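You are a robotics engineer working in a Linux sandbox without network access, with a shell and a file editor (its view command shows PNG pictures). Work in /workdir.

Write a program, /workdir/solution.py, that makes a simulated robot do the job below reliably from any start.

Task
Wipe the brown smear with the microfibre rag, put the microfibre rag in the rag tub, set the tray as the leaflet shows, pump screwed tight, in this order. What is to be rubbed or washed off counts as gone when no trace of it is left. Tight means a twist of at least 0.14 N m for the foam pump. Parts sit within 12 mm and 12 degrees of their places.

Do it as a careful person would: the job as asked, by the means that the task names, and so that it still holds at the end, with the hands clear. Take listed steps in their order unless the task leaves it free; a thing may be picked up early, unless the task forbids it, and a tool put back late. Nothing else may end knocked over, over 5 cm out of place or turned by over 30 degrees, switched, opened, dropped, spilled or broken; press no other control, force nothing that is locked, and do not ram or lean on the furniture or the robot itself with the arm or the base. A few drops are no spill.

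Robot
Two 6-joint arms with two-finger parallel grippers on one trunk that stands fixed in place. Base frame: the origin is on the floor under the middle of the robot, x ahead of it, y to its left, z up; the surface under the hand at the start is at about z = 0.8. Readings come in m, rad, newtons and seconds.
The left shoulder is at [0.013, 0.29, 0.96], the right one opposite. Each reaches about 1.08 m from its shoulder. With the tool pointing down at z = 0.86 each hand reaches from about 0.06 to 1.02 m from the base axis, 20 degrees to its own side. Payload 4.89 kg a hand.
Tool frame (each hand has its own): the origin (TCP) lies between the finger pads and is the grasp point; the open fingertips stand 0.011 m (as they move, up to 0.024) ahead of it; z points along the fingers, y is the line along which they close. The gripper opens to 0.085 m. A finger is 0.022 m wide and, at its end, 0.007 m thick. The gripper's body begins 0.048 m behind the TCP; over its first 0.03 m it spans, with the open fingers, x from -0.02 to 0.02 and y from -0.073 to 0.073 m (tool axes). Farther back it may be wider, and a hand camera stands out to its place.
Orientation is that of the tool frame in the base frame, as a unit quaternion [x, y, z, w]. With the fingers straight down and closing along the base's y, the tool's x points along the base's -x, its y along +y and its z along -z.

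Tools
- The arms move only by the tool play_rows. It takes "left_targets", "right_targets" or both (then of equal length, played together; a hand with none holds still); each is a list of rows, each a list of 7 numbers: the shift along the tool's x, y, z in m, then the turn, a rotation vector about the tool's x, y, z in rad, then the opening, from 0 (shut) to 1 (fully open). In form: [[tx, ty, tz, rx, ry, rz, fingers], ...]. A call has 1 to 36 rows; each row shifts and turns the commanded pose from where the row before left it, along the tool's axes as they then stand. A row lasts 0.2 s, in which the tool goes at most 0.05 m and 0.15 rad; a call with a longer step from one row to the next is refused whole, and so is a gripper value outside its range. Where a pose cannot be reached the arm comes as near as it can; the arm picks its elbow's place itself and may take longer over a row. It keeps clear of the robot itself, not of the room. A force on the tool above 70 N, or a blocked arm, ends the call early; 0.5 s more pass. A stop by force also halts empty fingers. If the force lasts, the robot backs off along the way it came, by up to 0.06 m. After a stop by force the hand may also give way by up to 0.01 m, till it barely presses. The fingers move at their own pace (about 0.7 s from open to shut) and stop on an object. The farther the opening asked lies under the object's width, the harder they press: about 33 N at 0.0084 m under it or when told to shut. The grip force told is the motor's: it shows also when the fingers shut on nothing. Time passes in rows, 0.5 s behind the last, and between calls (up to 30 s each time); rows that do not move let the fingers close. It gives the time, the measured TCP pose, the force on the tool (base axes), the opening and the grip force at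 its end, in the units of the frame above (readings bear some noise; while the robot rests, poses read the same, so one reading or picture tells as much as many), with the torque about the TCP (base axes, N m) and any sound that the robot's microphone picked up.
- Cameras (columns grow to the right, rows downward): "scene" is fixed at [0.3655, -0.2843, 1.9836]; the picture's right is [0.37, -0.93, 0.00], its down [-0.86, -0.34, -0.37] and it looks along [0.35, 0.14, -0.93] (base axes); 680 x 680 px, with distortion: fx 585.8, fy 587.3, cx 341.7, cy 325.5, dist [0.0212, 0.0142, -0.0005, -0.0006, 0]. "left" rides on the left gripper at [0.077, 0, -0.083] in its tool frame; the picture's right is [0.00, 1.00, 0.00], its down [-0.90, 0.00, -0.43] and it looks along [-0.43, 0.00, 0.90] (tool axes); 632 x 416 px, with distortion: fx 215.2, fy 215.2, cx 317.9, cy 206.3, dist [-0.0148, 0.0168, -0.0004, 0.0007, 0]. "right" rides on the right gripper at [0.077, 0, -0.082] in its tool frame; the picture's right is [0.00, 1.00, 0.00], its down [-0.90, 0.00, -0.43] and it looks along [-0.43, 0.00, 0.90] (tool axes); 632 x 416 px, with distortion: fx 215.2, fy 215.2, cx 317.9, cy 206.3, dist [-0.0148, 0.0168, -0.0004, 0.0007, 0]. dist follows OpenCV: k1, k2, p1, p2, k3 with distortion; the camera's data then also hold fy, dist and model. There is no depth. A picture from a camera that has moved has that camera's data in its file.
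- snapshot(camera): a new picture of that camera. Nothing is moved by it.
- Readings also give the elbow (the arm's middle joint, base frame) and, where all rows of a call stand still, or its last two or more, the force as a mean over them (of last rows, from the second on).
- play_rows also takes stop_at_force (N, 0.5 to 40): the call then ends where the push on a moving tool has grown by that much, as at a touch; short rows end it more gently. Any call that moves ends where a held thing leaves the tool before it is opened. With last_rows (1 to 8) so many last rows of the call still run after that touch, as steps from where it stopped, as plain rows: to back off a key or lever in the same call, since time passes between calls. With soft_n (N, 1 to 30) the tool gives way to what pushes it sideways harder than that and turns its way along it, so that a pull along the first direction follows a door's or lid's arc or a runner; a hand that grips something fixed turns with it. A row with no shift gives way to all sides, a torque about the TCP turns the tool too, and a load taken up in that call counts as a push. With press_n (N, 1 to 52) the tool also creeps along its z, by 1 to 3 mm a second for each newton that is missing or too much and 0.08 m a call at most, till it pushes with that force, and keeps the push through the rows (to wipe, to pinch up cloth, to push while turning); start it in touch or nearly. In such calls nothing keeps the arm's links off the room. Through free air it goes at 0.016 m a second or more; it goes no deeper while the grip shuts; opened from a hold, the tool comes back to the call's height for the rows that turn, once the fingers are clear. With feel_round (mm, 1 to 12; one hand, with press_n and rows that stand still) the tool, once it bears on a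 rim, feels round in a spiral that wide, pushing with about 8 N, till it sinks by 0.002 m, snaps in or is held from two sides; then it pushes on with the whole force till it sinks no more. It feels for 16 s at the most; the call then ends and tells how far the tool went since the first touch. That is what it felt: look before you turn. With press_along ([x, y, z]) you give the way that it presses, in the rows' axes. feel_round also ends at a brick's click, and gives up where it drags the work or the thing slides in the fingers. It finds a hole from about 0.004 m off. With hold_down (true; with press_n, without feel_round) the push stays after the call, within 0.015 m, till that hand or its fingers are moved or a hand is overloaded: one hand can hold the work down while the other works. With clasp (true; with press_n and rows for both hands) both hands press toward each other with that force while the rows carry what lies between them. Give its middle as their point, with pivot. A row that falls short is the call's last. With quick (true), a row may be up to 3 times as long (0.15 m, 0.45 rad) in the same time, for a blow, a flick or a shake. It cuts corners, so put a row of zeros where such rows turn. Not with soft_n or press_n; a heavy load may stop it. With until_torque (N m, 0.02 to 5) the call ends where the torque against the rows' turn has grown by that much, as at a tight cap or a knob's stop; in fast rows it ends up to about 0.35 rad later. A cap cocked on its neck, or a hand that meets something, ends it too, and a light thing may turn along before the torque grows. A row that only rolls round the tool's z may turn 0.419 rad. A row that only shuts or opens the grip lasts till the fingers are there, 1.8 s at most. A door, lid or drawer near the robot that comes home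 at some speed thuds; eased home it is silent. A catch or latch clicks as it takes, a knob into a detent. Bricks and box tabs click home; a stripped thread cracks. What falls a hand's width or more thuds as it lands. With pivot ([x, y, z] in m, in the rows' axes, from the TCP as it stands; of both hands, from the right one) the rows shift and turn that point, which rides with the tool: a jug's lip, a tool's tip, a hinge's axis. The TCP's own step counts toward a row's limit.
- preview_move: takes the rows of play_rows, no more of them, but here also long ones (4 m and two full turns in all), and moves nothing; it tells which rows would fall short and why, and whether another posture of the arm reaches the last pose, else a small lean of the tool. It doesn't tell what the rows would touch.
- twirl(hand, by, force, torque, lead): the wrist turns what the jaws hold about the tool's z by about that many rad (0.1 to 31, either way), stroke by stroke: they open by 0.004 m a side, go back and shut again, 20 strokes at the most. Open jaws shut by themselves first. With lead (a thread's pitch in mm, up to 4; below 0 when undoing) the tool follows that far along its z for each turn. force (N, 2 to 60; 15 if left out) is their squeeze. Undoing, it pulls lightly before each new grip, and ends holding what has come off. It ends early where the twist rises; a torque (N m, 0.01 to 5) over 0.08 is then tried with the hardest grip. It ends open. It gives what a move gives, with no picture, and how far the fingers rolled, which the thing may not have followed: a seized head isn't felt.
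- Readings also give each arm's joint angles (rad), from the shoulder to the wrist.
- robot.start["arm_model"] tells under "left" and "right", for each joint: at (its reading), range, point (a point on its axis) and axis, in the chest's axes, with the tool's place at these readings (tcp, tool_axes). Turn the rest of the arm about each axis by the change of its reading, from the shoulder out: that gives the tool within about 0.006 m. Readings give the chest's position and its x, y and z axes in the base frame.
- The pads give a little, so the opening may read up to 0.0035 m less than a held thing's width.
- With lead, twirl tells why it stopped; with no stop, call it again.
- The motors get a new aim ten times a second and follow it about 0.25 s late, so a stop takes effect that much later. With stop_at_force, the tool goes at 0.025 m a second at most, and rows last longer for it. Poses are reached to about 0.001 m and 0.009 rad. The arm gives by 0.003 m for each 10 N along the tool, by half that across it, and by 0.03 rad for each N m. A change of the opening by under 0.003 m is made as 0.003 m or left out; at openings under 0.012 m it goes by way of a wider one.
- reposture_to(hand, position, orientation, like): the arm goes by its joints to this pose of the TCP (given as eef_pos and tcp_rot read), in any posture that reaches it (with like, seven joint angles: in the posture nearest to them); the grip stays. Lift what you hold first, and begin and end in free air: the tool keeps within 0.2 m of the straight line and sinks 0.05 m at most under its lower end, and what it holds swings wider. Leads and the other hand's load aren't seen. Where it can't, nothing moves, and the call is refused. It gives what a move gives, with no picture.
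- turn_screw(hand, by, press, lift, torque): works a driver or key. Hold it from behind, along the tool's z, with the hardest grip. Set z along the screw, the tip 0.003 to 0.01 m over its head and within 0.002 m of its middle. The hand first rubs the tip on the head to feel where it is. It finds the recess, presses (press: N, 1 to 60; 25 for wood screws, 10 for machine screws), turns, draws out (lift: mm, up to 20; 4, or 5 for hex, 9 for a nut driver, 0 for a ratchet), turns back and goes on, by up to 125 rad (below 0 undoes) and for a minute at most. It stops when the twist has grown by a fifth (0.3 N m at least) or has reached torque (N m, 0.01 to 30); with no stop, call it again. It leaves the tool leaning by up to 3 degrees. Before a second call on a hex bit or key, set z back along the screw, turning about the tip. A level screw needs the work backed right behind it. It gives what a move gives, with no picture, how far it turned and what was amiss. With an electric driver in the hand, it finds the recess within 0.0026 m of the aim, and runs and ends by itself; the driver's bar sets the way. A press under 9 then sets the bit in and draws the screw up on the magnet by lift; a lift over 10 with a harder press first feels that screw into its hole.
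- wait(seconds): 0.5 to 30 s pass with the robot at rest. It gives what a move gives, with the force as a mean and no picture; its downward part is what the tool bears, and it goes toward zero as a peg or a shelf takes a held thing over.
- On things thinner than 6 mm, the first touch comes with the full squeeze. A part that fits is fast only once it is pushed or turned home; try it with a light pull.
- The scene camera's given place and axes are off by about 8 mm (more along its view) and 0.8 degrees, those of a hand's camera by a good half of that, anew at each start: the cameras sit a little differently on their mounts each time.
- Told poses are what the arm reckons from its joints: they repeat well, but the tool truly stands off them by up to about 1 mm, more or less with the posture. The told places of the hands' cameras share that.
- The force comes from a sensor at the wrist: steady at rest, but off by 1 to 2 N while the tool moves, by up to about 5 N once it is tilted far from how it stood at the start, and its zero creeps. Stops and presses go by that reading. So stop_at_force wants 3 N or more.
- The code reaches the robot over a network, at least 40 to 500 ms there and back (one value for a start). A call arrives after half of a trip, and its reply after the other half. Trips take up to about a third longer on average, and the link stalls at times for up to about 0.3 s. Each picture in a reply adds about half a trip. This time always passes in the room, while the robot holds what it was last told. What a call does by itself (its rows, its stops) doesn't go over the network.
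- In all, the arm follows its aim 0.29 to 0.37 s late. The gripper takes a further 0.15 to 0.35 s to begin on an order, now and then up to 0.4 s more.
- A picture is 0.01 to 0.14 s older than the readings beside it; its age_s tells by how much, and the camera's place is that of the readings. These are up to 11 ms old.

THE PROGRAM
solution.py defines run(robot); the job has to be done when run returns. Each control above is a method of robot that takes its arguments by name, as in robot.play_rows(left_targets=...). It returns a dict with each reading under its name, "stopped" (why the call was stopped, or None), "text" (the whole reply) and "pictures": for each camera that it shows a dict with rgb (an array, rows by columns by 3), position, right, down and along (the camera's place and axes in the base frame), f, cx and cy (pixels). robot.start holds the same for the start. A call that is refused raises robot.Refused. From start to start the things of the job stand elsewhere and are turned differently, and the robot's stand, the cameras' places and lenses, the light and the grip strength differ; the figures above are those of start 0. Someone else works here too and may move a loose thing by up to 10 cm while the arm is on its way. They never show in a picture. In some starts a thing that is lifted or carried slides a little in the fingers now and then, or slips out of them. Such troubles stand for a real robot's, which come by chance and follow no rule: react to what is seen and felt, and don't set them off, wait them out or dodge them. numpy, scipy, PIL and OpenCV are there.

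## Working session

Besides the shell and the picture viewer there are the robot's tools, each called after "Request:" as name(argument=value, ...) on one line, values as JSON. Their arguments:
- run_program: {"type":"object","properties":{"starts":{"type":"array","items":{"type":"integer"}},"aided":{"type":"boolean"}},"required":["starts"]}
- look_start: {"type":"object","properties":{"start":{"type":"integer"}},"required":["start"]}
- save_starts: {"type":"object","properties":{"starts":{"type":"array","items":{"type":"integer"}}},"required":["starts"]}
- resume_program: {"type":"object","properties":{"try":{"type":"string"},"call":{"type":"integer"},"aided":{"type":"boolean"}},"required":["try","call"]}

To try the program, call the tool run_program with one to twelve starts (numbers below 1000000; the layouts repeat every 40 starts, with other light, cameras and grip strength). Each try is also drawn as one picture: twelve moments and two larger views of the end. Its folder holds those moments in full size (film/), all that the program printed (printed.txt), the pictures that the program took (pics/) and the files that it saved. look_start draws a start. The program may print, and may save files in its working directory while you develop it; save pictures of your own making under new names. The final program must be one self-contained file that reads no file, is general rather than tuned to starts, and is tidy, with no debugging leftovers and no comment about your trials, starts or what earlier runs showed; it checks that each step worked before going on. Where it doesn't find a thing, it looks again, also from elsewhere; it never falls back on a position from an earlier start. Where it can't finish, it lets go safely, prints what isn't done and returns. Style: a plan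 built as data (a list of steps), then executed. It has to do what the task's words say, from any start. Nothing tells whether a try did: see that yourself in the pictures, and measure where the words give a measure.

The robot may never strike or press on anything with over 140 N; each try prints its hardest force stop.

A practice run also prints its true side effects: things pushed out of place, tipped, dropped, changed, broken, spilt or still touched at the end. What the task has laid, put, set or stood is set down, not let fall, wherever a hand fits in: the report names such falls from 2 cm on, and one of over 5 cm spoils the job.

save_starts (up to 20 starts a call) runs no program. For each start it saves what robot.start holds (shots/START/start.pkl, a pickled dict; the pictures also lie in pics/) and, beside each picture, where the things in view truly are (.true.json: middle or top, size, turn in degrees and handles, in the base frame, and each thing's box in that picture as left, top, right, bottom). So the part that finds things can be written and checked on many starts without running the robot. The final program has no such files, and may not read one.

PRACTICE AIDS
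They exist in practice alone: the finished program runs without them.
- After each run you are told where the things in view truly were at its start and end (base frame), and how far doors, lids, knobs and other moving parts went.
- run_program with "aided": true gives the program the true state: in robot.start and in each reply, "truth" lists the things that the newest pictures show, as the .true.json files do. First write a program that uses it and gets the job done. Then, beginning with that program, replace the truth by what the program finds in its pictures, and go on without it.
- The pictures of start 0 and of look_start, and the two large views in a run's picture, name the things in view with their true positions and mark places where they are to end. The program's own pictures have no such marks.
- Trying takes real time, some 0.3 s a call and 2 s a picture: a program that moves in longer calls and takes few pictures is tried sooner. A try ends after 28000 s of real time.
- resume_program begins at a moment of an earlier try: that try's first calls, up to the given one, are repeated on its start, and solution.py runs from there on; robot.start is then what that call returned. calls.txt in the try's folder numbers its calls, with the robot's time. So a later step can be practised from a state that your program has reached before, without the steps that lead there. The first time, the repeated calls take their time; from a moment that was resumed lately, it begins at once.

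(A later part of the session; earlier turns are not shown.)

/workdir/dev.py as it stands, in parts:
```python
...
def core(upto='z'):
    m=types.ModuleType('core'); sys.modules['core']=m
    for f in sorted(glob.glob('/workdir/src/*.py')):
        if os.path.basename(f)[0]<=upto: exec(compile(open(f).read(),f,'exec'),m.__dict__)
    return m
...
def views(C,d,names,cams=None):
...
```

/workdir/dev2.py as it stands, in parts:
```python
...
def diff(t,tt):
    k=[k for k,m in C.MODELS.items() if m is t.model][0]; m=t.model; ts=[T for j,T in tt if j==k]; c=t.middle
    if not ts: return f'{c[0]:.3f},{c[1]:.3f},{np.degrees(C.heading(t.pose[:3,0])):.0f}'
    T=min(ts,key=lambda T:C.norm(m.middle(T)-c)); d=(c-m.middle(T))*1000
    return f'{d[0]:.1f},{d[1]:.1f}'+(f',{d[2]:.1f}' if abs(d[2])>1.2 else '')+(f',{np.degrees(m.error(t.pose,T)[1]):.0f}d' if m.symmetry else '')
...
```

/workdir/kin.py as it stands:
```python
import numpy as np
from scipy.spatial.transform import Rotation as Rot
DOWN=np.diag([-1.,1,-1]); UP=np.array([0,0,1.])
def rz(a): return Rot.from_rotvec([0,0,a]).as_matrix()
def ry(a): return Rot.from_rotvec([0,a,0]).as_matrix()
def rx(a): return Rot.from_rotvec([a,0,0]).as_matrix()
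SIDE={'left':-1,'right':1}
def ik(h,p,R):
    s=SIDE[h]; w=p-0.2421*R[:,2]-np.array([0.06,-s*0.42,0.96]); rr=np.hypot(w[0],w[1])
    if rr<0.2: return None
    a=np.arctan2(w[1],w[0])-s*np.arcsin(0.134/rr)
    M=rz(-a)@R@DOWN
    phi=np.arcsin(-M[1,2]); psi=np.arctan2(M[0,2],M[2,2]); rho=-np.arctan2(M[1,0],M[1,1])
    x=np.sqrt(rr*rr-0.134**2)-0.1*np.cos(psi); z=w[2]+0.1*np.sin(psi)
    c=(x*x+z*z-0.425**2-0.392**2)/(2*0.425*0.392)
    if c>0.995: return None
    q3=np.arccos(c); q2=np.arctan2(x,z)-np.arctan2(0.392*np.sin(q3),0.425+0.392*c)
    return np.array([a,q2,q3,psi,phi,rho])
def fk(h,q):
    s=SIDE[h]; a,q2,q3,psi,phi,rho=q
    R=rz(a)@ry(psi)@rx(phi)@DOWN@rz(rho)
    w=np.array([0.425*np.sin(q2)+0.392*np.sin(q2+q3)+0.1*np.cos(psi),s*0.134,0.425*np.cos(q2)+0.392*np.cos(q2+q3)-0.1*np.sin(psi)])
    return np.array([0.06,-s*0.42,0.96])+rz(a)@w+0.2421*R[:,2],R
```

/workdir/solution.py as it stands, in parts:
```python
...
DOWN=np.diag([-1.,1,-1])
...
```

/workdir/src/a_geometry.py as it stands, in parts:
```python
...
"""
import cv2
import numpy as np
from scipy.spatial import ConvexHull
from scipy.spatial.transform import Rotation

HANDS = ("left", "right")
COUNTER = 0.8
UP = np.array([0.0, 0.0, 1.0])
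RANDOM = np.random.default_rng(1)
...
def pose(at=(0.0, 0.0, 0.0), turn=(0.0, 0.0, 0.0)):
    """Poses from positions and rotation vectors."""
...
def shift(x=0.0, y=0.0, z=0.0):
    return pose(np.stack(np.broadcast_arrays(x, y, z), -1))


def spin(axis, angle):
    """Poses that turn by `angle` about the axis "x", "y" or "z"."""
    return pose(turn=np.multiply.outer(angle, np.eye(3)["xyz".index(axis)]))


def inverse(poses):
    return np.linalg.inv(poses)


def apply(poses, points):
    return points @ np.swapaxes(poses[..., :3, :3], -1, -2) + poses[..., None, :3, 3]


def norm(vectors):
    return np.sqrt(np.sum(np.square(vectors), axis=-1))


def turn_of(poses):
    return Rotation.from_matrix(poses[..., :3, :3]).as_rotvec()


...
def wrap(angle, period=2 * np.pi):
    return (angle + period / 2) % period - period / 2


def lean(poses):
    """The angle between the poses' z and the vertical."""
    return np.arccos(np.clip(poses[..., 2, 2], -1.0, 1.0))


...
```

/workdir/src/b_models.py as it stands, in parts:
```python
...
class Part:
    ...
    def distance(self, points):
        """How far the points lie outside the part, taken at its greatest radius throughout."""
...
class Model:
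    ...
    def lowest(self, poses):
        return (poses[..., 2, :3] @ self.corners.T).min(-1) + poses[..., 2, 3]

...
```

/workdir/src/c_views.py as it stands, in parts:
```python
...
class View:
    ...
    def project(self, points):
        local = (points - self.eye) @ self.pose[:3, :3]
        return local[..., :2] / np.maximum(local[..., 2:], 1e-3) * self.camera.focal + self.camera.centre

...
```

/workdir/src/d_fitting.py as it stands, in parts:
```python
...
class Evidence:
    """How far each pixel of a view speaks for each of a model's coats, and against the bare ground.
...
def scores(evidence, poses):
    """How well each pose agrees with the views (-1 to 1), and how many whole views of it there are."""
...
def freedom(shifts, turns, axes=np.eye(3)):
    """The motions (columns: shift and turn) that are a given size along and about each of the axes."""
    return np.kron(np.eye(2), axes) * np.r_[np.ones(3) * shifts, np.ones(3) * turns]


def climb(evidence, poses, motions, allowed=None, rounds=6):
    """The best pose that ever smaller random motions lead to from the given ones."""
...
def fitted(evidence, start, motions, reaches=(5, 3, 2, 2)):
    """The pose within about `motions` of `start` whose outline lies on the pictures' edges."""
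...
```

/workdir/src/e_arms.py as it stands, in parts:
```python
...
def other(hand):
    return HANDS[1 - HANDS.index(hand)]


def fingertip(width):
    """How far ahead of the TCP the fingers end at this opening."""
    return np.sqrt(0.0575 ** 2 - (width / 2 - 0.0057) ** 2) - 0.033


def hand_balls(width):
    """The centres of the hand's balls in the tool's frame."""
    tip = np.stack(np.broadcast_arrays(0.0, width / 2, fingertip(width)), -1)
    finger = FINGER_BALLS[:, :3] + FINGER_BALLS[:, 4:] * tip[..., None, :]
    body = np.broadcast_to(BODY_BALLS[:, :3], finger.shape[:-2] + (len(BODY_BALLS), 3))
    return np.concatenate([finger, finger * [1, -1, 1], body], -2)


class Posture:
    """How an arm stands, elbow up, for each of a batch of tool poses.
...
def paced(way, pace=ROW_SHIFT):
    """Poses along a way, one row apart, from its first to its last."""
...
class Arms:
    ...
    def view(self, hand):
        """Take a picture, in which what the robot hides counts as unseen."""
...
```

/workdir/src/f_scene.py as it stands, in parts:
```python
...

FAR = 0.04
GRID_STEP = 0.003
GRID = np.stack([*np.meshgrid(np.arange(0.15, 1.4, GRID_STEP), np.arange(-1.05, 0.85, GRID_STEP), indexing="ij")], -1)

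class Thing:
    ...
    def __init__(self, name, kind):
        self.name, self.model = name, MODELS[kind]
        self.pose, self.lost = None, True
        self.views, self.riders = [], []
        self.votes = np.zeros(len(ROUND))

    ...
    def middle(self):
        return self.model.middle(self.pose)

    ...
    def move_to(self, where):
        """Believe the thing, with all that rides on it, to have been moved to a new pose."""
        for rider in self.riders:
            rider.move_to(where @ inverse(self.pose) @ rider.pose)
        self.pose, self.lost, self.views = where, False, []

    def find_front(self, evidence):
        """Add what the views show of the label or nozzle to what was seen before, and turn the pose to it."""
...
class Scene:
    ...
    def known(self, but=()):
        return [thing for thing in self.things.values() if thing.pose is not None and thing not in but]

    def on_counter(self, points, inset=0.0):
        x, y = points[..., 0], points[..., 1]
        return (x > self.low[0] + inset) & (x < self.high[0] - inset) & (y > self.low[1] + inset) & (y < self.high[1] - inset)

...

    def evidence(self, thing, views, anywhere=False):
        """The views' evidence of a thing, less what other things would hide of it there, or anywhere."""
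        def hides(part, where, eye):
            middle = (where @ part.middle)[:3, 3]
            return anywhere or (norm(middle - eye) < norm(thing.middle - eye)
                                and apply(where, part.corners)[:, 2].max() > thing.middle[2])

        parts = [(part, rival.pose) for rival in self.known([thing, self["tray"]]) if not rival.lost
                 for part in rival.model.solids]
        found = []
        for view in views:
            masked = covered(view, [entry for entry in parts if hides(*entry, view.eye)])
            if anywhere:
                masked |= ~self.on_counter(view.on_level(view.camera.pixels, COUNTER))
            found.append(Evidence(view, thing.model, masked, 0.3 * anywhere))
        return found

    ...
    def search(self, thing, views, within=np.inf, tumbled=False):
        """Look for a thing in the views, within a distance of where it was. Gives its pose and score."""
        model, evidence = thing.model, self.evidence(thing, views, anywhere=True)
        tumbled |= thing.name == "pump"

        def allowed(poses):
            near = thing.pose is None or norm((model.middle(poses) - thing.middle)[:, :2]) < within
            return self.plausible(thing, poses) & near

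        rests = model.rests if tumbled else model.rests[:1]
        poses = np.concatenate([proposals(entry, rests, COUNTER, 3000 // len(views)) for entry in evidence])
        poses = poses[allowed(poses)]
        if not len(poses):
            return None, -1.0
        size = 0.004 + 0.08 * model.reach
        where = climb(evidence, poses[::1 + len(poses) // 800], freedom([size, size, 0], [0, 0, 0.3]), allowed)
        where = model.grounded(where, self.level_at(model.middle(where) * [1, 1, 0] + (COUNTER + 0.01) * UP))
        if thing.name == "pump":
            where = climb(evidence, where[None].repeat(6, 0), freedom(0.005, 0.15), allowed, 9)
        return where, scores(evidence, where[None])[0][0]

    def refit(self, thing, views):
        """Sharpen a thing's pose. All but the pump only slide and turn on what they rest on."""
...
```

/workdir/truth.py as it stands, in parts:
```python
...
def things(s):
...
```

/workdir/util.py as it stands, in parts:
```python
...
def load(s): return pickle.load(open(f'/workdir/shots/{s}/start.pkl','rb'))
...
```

```bash
cd /workdir; python - <<'E'
p='src/f_scene.py'; s=open(p).read()
s=s.replace('''            where = climb(evidence, where[None].repeat(6, 0), freedom(0.005, 0.15), allowed, 9)
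''','''            head = where[:3, :3] @ HEAD + where[:3, 3]
            heads = head + np.multiply.outer(np.linspace(-0.03, 0.1, 14), views[-1].eye - head)[:, None]
            turns = Rotation.random(150, rng=RANDOM).as_rotvec()
            poses = np.concatenate([[where], (pose(heads, turns) @ pose(-HEAD)).reshape(-1, 4, 4)])
            where = climb(evidence, poses, freedom(0.005, 0.2), lambda p: model.lowest(p) > COUNTER - 0.004, 9)
''')
s=s.replace("FAR = 0.04\n","FAR = 0.04\nHEAD = 0.152 * UP\n")
s=s.replace('''    def evidence(self, thing''','''    def agreement(self, thing, view):
        """How well a view bears out the believed pose, and how much of the thing it would show."""
        pixel = view.project(thing.middle)
        if norm(thing.middle - view.eye) > 0.55 or np.any((pixel < 0) | (pixel > view.camera.shape[::-1])):
            return 0.0, 0.0
        return np.ravel(scores(self.evidence(thing, [view]), thing.pose[None]))

    def review(self, view, but=()):
        """Check the things against a new view, and follow those that were moved."""
        for thing in self.known(but):
            score, sight = self.agreement(thing, view)
            if sight > 0.4 and score < DOUBTFUL:
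                thing.lost = True
                where, score = self.search(thing, [view], within=0.14)
                if score > CONVINCING:
                    print(f"{thing} is not where it was, but {norm(where[:3, 3] - thing.pose[:3, 3]):.3f} m away")
                    self.adopt(thing, where, [view])
            elif sight > 0.4:
                thing.lost, thing.views = False, thing.views[-2:] + [view] * (thing.name == "pump")

    def adopt(self, thing, where, views):
        """Take a thing to be where a search has found it."""
        thing.move_to(where)
        thing.votes = np.zeros(len(ROUND))
        self.refit(thing, views)

    def evidence(self, thing''')
s=s.replace("FAR = 0.04\n","FAR = 0.04\nDOUBTFUL, CONVINCING = 0.0, 0.3\n")
s+='''
    def fit_in_hand(self, thing, view):
        """Follow a held thing's sliding and turning between the pads."""
        evidence, axes = [Evidence(view, thing.model)], view.tool[:3, :3]
        slid = climb(evidence, thing.pose[None].repeat(6, 0), freedom([0.005, 0, 0.005], [0, 0.15, 0], axes))
        before, after = scores(evidence, np.array([thing.pose, slid]))[0]
        where = fitted(evidence, slid if after > before + 0.1 else thing.pose,
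                       freedom([0.003, 0.0004, 0.003], [0.005, 0.06, 0.005], axes), (8, 5, 3, 2, 2))
        thing.move_to(where)
        if thing.model.label or thing.name == "pump":
            thing.find_front(evidence)
        return scores(evidence, where[None])[0][0]
'''
open(p,'w').write(s)
E
cat > src/g_planning.py <<'E'


# ------------------------------------------------------------------ planning

STAND_OFF, LIFT, FINGER_ROOM = 0.085, 0.04, 0.0045
ANY_SIDE = np.radians(np.arange(0, 360, 15))
ENDS, SIDES = np.radians([0, 180]), np.radians([90, 270])


class Setback(Exception):
    """Something went wrong that another try may mend."""


class Grasps:
    """The ways to grip a kind of thing, as tool poses in its frame.

    Each grip gives its width, the turns about z that it allows, the height of the fingers'
    lowest corner, how far they reach past the thing's axis, and a cost.
    """

    def __init__(self, kind, squeeze, *grips):
        self.squeeze, found = squeeze, []
        for width, turns, low, bite, cost in grips:
            turn, tilt = (a.ravel() for a in np.meshgrid(turns, np.radians(np.arange(-110, 111, 10))))
            height = low + bite * np.abs(np.cos(tilt)) + 0.011 * np.abs(np.sin(tilt))
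            poses = shift(z=height) @ spin("z", turn) @ spin("y", tilt) @ DOWN @ shift(z=bite - fingertip(width))
            balls = apply(poses[:, None] @ shift(z=-np.linspace(0, 0.06, 7)), hand_balls(width + 2 * FINGER_ROOM))
            gaps = np.min([part.distance(balls.reshape(-1, 3)) for part in MODELS[kind].solids], axis=0)
            poses = poses[(gaps.reshape(balls.shape[:-1]) - BALL_RADII[:balls.shape[2]]).min((1, 2)) > 0.002]
            found.append((poses, np.full(len(poses), width), np.full(len(poses), cost)))
        self.poses, self.widths, self.costs = (np.concatenate(column) for column in zip(*found))


GRASPS = {
    "bottle": Grasps("bottle", .012, (.054, ANY_SIDE, .064, .01, 0), (.054, ANY_SIDE, .04, .012, .1)),
    "pump": Grasps("pump", .012, (.0366, ANY_SIDE, .09, .009, 0), (.022, ANY_SIDE, .132, .006, 3)),
    "dish": Grasps("dish", .007, (.055, SIDES, .0035, .004, 0), (.078, ENDS, .0035, .004, .2)),
    "soap": Grasps("soap", .007, (.0376, SIDES, .012, .003, 0), (.0596, ENDS, .012, .003, .1)),
    "glass": Grasps("glass", .005, (.05, ANY_SIDE, .05, .012, 0)),
    "cover": Grasps("cover", .004, (.058, ANY_SIDE, .0035, .004, 0)),
    "block": Grasps("block", .009, (.042, SIDES, .005, .006, 0)),
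    **dict.fromkeys(("orange", "blue", "pink"), Grasps(
        "pink", .009, (.027, ANY_SIDE, .042, .012, 0), (.027, ANY_SIDE, .04, .005, .3)))}

Transfer = namedtuple("Transfer", "cost hand grasp width goal")
NO_TRANSFER = Transfer(np.inf, None, None, None, None)


def strain(hand, *tools):
    """The cost of how near to its limits the arm comes in the given batches of poses."""
    ease = np.min([Posture(hand, batch).ease for batch in np.broadcast_arrays(*tools)], axis=0)
    return np.where(ease > 0, 1.5 * (1 - ease) ** 2, np.inf)


def station_strain(hand, tools, rise):
    """The cost of gripping or letting go in these poses, of standing off from them and of rising."""
    slant = lean(tools @ DOWN)
    return (strain(hand, tools, tools @ shift(z=-STAND_OFF), shift(z=rise) @ tools)
            + np.where(slant < 1.45, slant ** 2, np.inf) + 0.4 * (-tools[..., 2, 0]).clip(0))


def crowding(gaps, room=0.015):
    """The cost of gaps to obstacles (the last axis) that are less than `room`."""
    return np.where(gaps.min(-1) > 0.001, np.sum((1 - gaps / room).clip(0) ** 2, -1), np.inf)


class Planner:
    """Chooses grasps, resting places, viewpoints and ways that keep clear of the scene."""

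    def __init__(self, scene, arms):
        self.scene, self.arms = scene, arms

    def gaps(self, hand, tools, width, but=()):
        return self.scene.gaps(Posture(hand, tools).balls(width), 1.1 * BALL_RADII - 0.0007, but)

    def station_crowding(self, hand, tools, widths, rise, but):
        opened = tools[:, None] @ shift(z=-np.array([0, 0.02, 0.05, STAND_OFF]))
        shut = shift(z=[0, rise / 2, rise]) @ tools[:, None]
        widths = np.minimum(widths[:, None] + np.repeat([2 * FINGER_ROOM, 0], [4, 3]), FULL_OPENING)
        return 2 * crowding(self.gaps(hand, np.concatenate([opened, shut], 1), widths, but).min(1))

    def transfer(self, thing, start, goals, rise=LIFT):
        """The cheapest way to take a thing from one pose to any of the goals in a single grasp."""
        grasps, best = GRASPS[thing.kind], NO_TRANSFER
        for hand in HANDS:
            picks = start @ grasps.poses
            first = grasps.costs + station_strain(hand, picks, LIFT)
            usable = np.flatnonzero(first < best.cost)
            places = goals[:, None] @ grasps.poses[usable]
            costs = first[usable] + station_strain(hand, places, rise)
            costs += 0.05 * np.abs(Posture(hand, places).roll - Posture(hand, picks[usable]).roll)
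            live = costs.min(0) < best.cost
            if not live.any():
                continue
            costs[:, live] += self.station_crowding(hand, picks[usable[live]], grasps.widths[usable[live]], LIFT, [thing])
            order = np.argsort(costs.ravel())
            for chunk in np.split(order, range(150, 1501, 150))[:-1]:
                goal, k = np.unravel_index(chunk[costs.ravel()[chunk] < best.cost], costs.shape)
                if len(k):
                    widths = grasps.widths[usable[k]]
                    totals = costs[goal, k] + self.station_crowding(
                        hand, places[goal, k], widths, rise, [thing, *thing.riders])
                    n = totals.argmin()
                    if totals[n] < best.cost:
                        best = Transfer(totals[n], hand, grasps.poses[usable[k[n]]], widths[n], goals[goal[n]])
        return best

    def free_spots(self, thing, towards, shun=np.zeros((0, 2))):
        """Two roomy points of the counter near a given one, well away from the points `shun`."""
        spots = GRID[::8, ::8].reshape(-1, 2)
        spots = spots[self.scene.on_counter(spots, thing.model.reach + 0.02) & (spots[:, 0] > 0.36)]
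        reach = thing.model.reach if thing.kind == "pump" or not thing.upright else 0.03
        room = np.min([self.scene.gaps(np.c_[spots, np.full(len(spots), COUNTER + 0.02)][:, None], reach + extra,
                                       [thing])[:, 1:] + extra for extra in (0.04,)], axis=0).min(-1)
        costs = norm(spots - towards[:2]) + 8 * (0.07 - room).clip(0) + (room < 0.015) * 9.0
        costs += 9.0 * (norm(spots[:, None] - shun[::10]) < 0.14).any(-1)
        first = spots[costs.argmin()]
        return first, spots[np.argmin(costs + (norm(spots - first) < 0.12))]

    def resting_poses(self, thing, spot, turns):
        rests = thing.model.rests[1:] if thing.kind == "pump" else thing.model.rests[:1 if thing.upright else None]
        poses = (spin("z", np.linspace(0, 2 * np.pi, turns, endpoint=False))[:, None] @ rests).reshape(-1, 4, 4)
        return pose((np.r_[spot, 0] - thing.model.middle(poses)) * [1, 1, 0] + COUNTER * UP) @ poses

    def relay(self, thing, goals, rise):
        """The cheapest transfer to a resting place from which the goals can be reached, costed with that."""
        best = NO_TRANSFER
        for spot in self.free_spots(thing, (thing.middle + 2 * goals[0, :3, 3]) / 3 * [0.7, 1, 1]):
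            for rest in self.resting_poses(thing, spot, 8 // thing.model.symmetry if thing.model.symmetry else 1):
                first = self.transfer(thing, thing.pose, rest[None])
                if first.cost < best.cost:
                    cost = first.cost + self.transfer(thing, rest, goals, rise).cost
                    best = first._replace(cost=cost) if cost < best.cost else best
        return best

    def opening(self, hand, thing, tool, width):
        """The widest opening, up to a roomy one, with which the fingers come to a grasp well clear of things."""
        widths = np.minimum(width + 2 * np.linspace(0.013, FINGER_ROOM, 5), FULL_OPENING)
        tools = np.broadcast_to(tool @ shift(z=-np.array([0, 0.02, 0.05])), (5, 3, 4, 4))
        costs = crowding(self.gaps(hand, tools, widths[:, None], [thing]).min(1), 0.01)
        return widths[np.argmin(costs + np.linspace(0, 0.2, 5))]

    def viewpoint(self, hands, target, sides, pitch, distance, but=()):
        """A hand and a tool pose whose camera sees a point from about one of the given sides and this pitch."""
        side, slope, far, flip = (a.ravel() for a in np.meshgrid(
            ANY_SIDE, pitch + np.array([-0.17, 0, 0.17]), distance + np.array([0, 0.06, 0.12]), ENDS))
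        eyes = pose(target) @ spin("z", side) @ spin("y", slope) @ shift(z=far) @ DOWN @ spin("z", flip)
        tools = eyes @ spin("y", 0.22) @ shift(-0.077, 0, 0.083)
        sight = target + (eyes[:, None, :3, 3] - target) * np.linspace(0.05, 0.6, 12)[:, None]
        costs = (np.abs(wrap(side[:, None] - sides)).min(1) ** 2 + 4 * (slope - pitch) ** 2 + 4 * (far - distance)
                 + 2.0 * (self.scene.gaps(sight, 0.004, but)[:, 3:].min(-1) < 0))
        options = []
        for hand in hands:
            here = self.arms.tool(hand)
            totals = (costs + strain(hand, tools) + crowding(self.gaps(hand, tools, FULL_OPENING) - 0.012, 0.025)
                      + 0.15 * np.abs(Posture(hand, tools).roll - Posture(hand, here).roll)
                      + norm(tools[:, :3, 3] - here[:3, 3]))
            options.append((totals.min(), hand, tools[totals.argmin()]))
        cost, hand, tool = min(options, key=lambda option: option[0])
        if np.isinf(cost):
            raise Setback("no camera can be brought there")
        return hand, tool

    def ways(self, hand, start, end, count):
        """Random ways that rise, cross in a bow while the tool turns, and sink."""
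        low = min(start[2, 3], end[2, 3])
        height = low + np.where(np.arange(count) < 16, 0.02 * np.arange(count), RANDOM.uniform(0, 0.3, count))
        wild = np.arange(count)[:, None] >= 16
        share = np.linspace(0, 1, 25)
        places = start[:3, 3] + share[:, None] * (end - start)[:3, 3] + np.zeros((count, 1, 3))
        places[..., :2] += (4 * share * (1 - share))[:, None] * (wild * RANDOM.normal(size=(count, 2)) * 0.09)[:, None]
        places[..., 2] = height[:, None].clip(start[2, 3]) * (1 - share) + height[:, None].clip(end[2, 3]) * share
        *_, z, w = Rotation.from_matrix((end @ inverse(start))[:3, :3]).as_quat()
        unrolled = Posture(hand, start).roll - Posture(hand, end).roll
        yaw = unrolled + wrap(2 * np.arctan2(z, w) - unrolled)
        progress = share ** np.exp(wild * RANDOM.normal(size=(count, 1)) * 0.3)
        rest = turn_of(inverse(start) @ spin("z", -yaw) @ end)
        crossing = spin("z", progress * yaw) @ start @ pose(turn=progress[..., None] * rest)
        crossing[..., :3, 3] = places
        legs = np.linspace(0, 1, 4, endpoint=False)[:, None, None]
        return np.concatenate([start + legs * (crossing[:, :1] - start), crossing,
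                               end + legs[::-1] * (crossing[:, -1:] - end)], 1)

    def route(self, hand, end, load=np.zeros((0, 4)), but=()):
        """Poses, one row apart, that take the tool and its load (balls in its frame) clear of all to a pose."""
        start, width = self.arms.tool(hand), max(self.arms.opening[hand], min(self.arms.width(hand), FULL_OPENING))
        radii = np.r_[BALL_RADII, load[:, 3]]
        for count in (50, 200, 200):
            ways = self.ways(hand, start, end, count)
            posture = Posture(hand, ways)
            balls = np.concatenate([posture.balls(width), apply(ways, load[:, :3])], -2)
            gaps = self.scene.gaps(balls, radii, but)
            big = BALL_RADII > 0.02
            apart = cdist(balls[:, :, :len(big)][:, :, big].reshape(-1, 3), self.arms.balls(other(hand))[big])
            apart = (apart - BALL_RADII[big]).min(-1).reshape(count, -1, big.sum()) - BALL_RADII[big]
            gaps = np.concatenate([gaps, apart.min(-1, keepdims=True) / 2], -1)
            least = np.minimum(gaps[:, :1], gaps[:, -1:]).clip(max=0.012) - 0.003
            free = ((gaps > least).all((1, 2)) & (posture.ease > posture.ease[0, 0].clip(max=0) - 0.1).all(1)
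                    & (np.abs(np.diff(posture.roll)) < 1.5).all(1))
            lengths = norm(np.diff(ways[..., :3, 3], axis=1)) + 0.1 * np.abs(np.diff(posture.roll))
            heights = ways[:, 1:, 2, 3] - COUNTER
            burden = (1 + 60 * np.sum((1 - gaps[:, 1:] / 0.033).clip(0) ** 2, -1) + (1 - posture.ease[:, 1:]) ** 2
                      + (20 * (heights - heights.min()) if len(load) else 40 * (0.14 - heights).clip(0)))
            costs = np.where(free, np.sum(lengths * burden, 1), np.inf)
            if free.any():
                way = ways[costs.argmin()]
                legs = [paced(leg, pace)[1:] for leg, pace in ((way[:5], 0.022), (way[4:-4], ROW_SHIFT), (way[-5:], 0.022))
                        if not np.allclose(leg[0], leg[-1], atol=1e-4)]
                return np.concatenate([way[:1], *legs])
        raise Setback(f"no free way for the {hand} hand")
E
sed -i 's/^import cv2$/from collections import namedtuple\n\nimport cv2/; s/^from scipy.spatial.transform import Rotation/from scipy.spatial.distance import cdist\nfrom scipy.spatial.transform import Rotation/' src/a_geometry.py
sed -i 's/self.name, self.model = name, MODELS\[kind\]/self.name, self.kind, self.model = name, kind, MODELS[kind]/' src/f_scene.py
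python - <<'E'
import time; t=time.time()
import dev; C=dev.core(); print(time.time()-t)
import numpy as np
for k,g in C.GRASPS.items(): 
    tl=np.degrees(C.lean(g.poses@C.DOWN)).round(); print(k,len(g.poses),[(w,c,sorted(set((tl*np.sign(g.poses[:,2,0]))[(g.widths==w)&(g.costs==c)].astype(int).tolist()))) for w,c in sorted(set(zip(g.widths.tolist(),g.costs.tolist())))])
E
cat runs/00[5-7]_start0/solution.py | grep -v "^ *def \(rz\|ry\|rx\)" | awk '/^def run/{p=1} /^import numpy as np, cv2/{p=0} p' | head -70
```

```text
1.0796349048614502
bottle 888 [(0.054, 0.0, [-110, -100, -90, -80, -70, -60, -50, -40, -30, -20, -10, 0, 10, 20, 30, 40, 50, 60, 70, 80, 90, 100, 110]), (0.054, 0.1, [-110, -100, -90, -80, -70, -60, -50, 50, 60, 70, 80, 90, 100, 110])]
pump 388 [(0.0366, 0, [-110, -100, -90, -80, -70, -60, -50, -40, -30, 30, 40, 50, 60, 70, 80, 90, 100, 110])]
dish 92 [(0.055, 0.0, [-110, -100, -90, -80, -70, -60, -50, -40, -30, -20, -10, 0, 10, 20, 30, 40, 50, 60, 70, 80, 90, 100, 110]), (0.078, 0.2, [-110, -100, -90, -80, -70, -60, -50, -40, -30, -20, -10, 0, 10, 20, 30, 40, 50, 60, 70, 80, 90, 100, 110])]
soap 92 [(0.0376, 0.0, [-110, -100, -90, -80, -70, -60, -50, -40, -30, -20, -10, 0, 10, 20, 30, 40, 50, 60, 70, 80, 90, 100, 110]), (0.0596, 0.1, [-110, -100, -90, -80, -70, -60, -50, -40, -30, -20, -10, 0, 10, 20, 30, 40, 50, 60, 70, 80, 90, 100, 110])]
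glass 552 [(0.05, 0, [-110, -100, -90, -80, -70, -60, -50, -40, -30, -20, -10, 0, 10, 20, 30, 40, 50, 60, 70, 80, 90, 100, 110])]
cover 552 [(0.058, 0, [-110, -100, -90, -80, -70, -60, -50, -40, -30, -20, -10, 0, 10, 20, 30, 40, 50, 60, 70, 80, 90, 100, 110])]
block 26 [(0.042, 0, [-60, -50, -40, -30, -20, -10, 0, 10, 20, 30, 40, 50, 60])]
orange 1104 [(0.027, 0.0, [-110, -100, -90, -80, -70, -60, -50, -40, -30, -20, -10, 0, 10, 20, 30, 40, 50, 60, 70, 80, 90, 100, 110]), (0.027, 0.3, [-110, -100, -90, -80, -70, -60, -50, -40, -30, -20, -10, 0, 10, 20, 30, 40, 50, 60, 70, 80, 90, 100, 110])]
blue 1104 [(0.027, 0.0, [-110, -100, -90, -80, -70, -60, -50, -40, -30, -20, -10, 0, 10, 20, 30, 40, 50, 60, 70, 80, 90, 100, 110]), (0.027, 0.3, [-110, -100, -90, -80, -70, -60, -50, -40, -30, -20, -10, 0, 10, 20, 30, 40, 50, 60, 70, 80, 90, 100, 110])]
pink 1104 [(0.027, 0.0, [-110, -100, -90, -80, -70, -60, -50, -40, -30, -20, -10, 0, 10, 20, 30, 40, 50, 60, 70, 80, 90, 100, 110]), (0.027, 0.3, [-110, -100, -90, -80, -70, -60, -50, -40, -30, -20, -10, 0, 10, 20, 30, 40, 50, 60, 70, 80, 90, 100, 110])]
def run(robot):
    r=R(robot); t0=time.time()
    jgo(r,'right',[0.45,-0.5,1.15],tool())
    L='left'
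    for src,dst in (([0.687,0.145],[0.45,0.25]),([0.793,0.135],[0.45,0.35])):
        jgo(r,L,[*src,0.9],tool()); r.go(L,[*src,0.823]); r.say(L)
        r.grip(L,0.055); r.say(L,'cover'); r.go(L,[*src,0.86]); r.go(L,[*dst,0.86]); o=r.go(L,[*dst,0.815],stop_at_force=4); r.say(L); tail(o)
        r.grip(L,0.075); r.go(L,[*dst,0.9]); r.open[L]=1
    r.open[L]=0.7
    jgo(r,L,[0.696,-0.151,0.9],tool(0)); r.snap(L,'rag0')
    r.go(L,[0.696,-0.151,0.835]); o=r.go(L,[0.696,-0.151,0.80],stop_at_force=4); r.say(L,'touch'); tail(o)
    r.open[L]=0
    o=r.upd(robot.play_rows(left_targets=[[0,0,0,0,0,0,0.7]]*2+[[0,0,0,0,0,0,0]]*8,press_n=5)); r.say(L,'pinch'); tail(o); r.snap(L,'rag1')
    r.go(L,[0.696,-0.151,0.98]); r.say(L,'lift'); r.snap(L,'rag2'); r.snap('scene','rag2s'); print(tr(r,'microfibre rag'))
    r.go(L,[0.678,0.10,0.98]); r.go(L,[0.678,0.10,0.85]);o=r.go(L,[0.678,0.10,0.80],stop_at_force=4); r.say(L,'touch'); tail(o); r.snap(L,'rag3'); r.snap('scene','rag3s')
    z=r.pose(L)[0][2]
    o=r.path(L,[([0.678,y,z],None) for y in (0.22,0.06,0.22,0.06)],step=0.02,press_n=8); r.say(L,'wipe'); tail(o)
    r.snap('scene','rag4s')
    r.go(L,[0.678,0.06,0.98]); r.go(L,[0.5,0.06,0.98]); r.snap(L,'rag5'); r.snap('scene','rag5s'); print(tr(r,'brown smear'),tr(r,'microfibre rag'))
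    print(time.time()-t0)
def run(robot):
    r=R(robot); t0=time.time(); L='left'; H='right'; r.open[L]=0
    Q=tool(100,0,0)
    jgo(r,L,[0.728,0.377,0.98],tool(0)); r.go(L,[0.728,0.377,0.86]); r.snap(L,'tub0'); r.grip(L,0.05); r.go(L,[0.728,0.377,0.98]); r.snap(L,'tub1'); r.open[L]=1
    print(tr(r,'microfibre rag'))
    jgo(r,L,*look_from([0.66,0.135,1.05],0,0)); r.snap(L,'clean')
    jgo(r,L,[0.45,0.3,1.15],tool())
    print('t',time.time()-t0)
    Q=tool(-10,20); b=np.array([0.959,-0.454,0.885])
    jgo(r,H,b-0.1*Q[:,2],Q); r.snap(H,'bot0'); r.go(H,b); r.grip(H,0.04); r.say(H,'bottle'); r.snap(H,'bot1')
    r.go(H,b+[-0.02,0,0.13]); jgo(r,H,[0.79,-0.15,1.0],Q); r.go(H,[0.79,-0.15,0.90]); r.go(H,[0.79,-0.15,0.87],stop_at_force=4); r.say(H,'set'); r.grip(H,0.085); r.go(H,r.pose(H)[0]-0.1*Q[:,2]); r.snap(H,'bot2')
    print(tr(r,'foam wash bottle'))
    print('t',time.time()-t0)
def run(robot):
    r=R(robot); t0=time.time(); L='left'; H='right'; r.open[H]=0.65
    ax=np.array([-0.489,-0.847,0.208]); c=np.array([0.792,-0.542,0.8237])
    b=np.radians(30); z=np.array([0.5*np.sin(b),0.866*np.sin(b),-np.cos(b)]); x=-ax-z*(-ax@z); x/=np.linalg.norm(x); Q=np.array([x,np.cross(z,x),z]).T
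    p=c-0.008*z
    r.go(H,r.pose(H)[0]+[0,0,0.08])
    jgo(r,H,p-0.2*z,Q); r.go(H,p-0.06*z); r.snap(H,'p0'); r.go(H,p); r.grip(H,0.0); r.say(H,'pump'); r.snap(H,'p1')
    r.go(H,p+[0,0,0.22]); r.snap(H,'p2'); print(tr(r,'foam pump'))
    ang=np.degrees(np.arccos(-ax@z)); Q2=tool(10,ang); off=Q2@Q.T@(p-c)
    top=np.array([0.792,-0.15,0.929])
    jgo(r,H,top+[0,0,0.105+0.015]+off,Q2); r.snap(H,'p3'); print(tr(r,'foam pump'))
    jgo(r,L,*look_from([0.68,0.03,1.05],-55,55)); r.snap(L,'p3l')
    r.go(H,top+[0,0,0.05]+off,stop_at_force=4); r.snap(H,'p4');r.snap(L,'p4l'); r.say(H,'in')
    r.go(H,top+[0,0,-0.01]+off,stop_at_force=4); r.snap(H,'p5');r.snap(L,'p5l'); r.say(H,'in'); print(tr(r,'foam pump'))
    r.grip(H,0.06); r.go(H,r.pose(H)[0]-0.08*Q2[:,2]); r.snap(H,'p6'); r.snap(L,'p6l'); print(tr(r,'foam pump'),tr(r,'foam wash bottle'))
    print('t',time.time()-t0)
```

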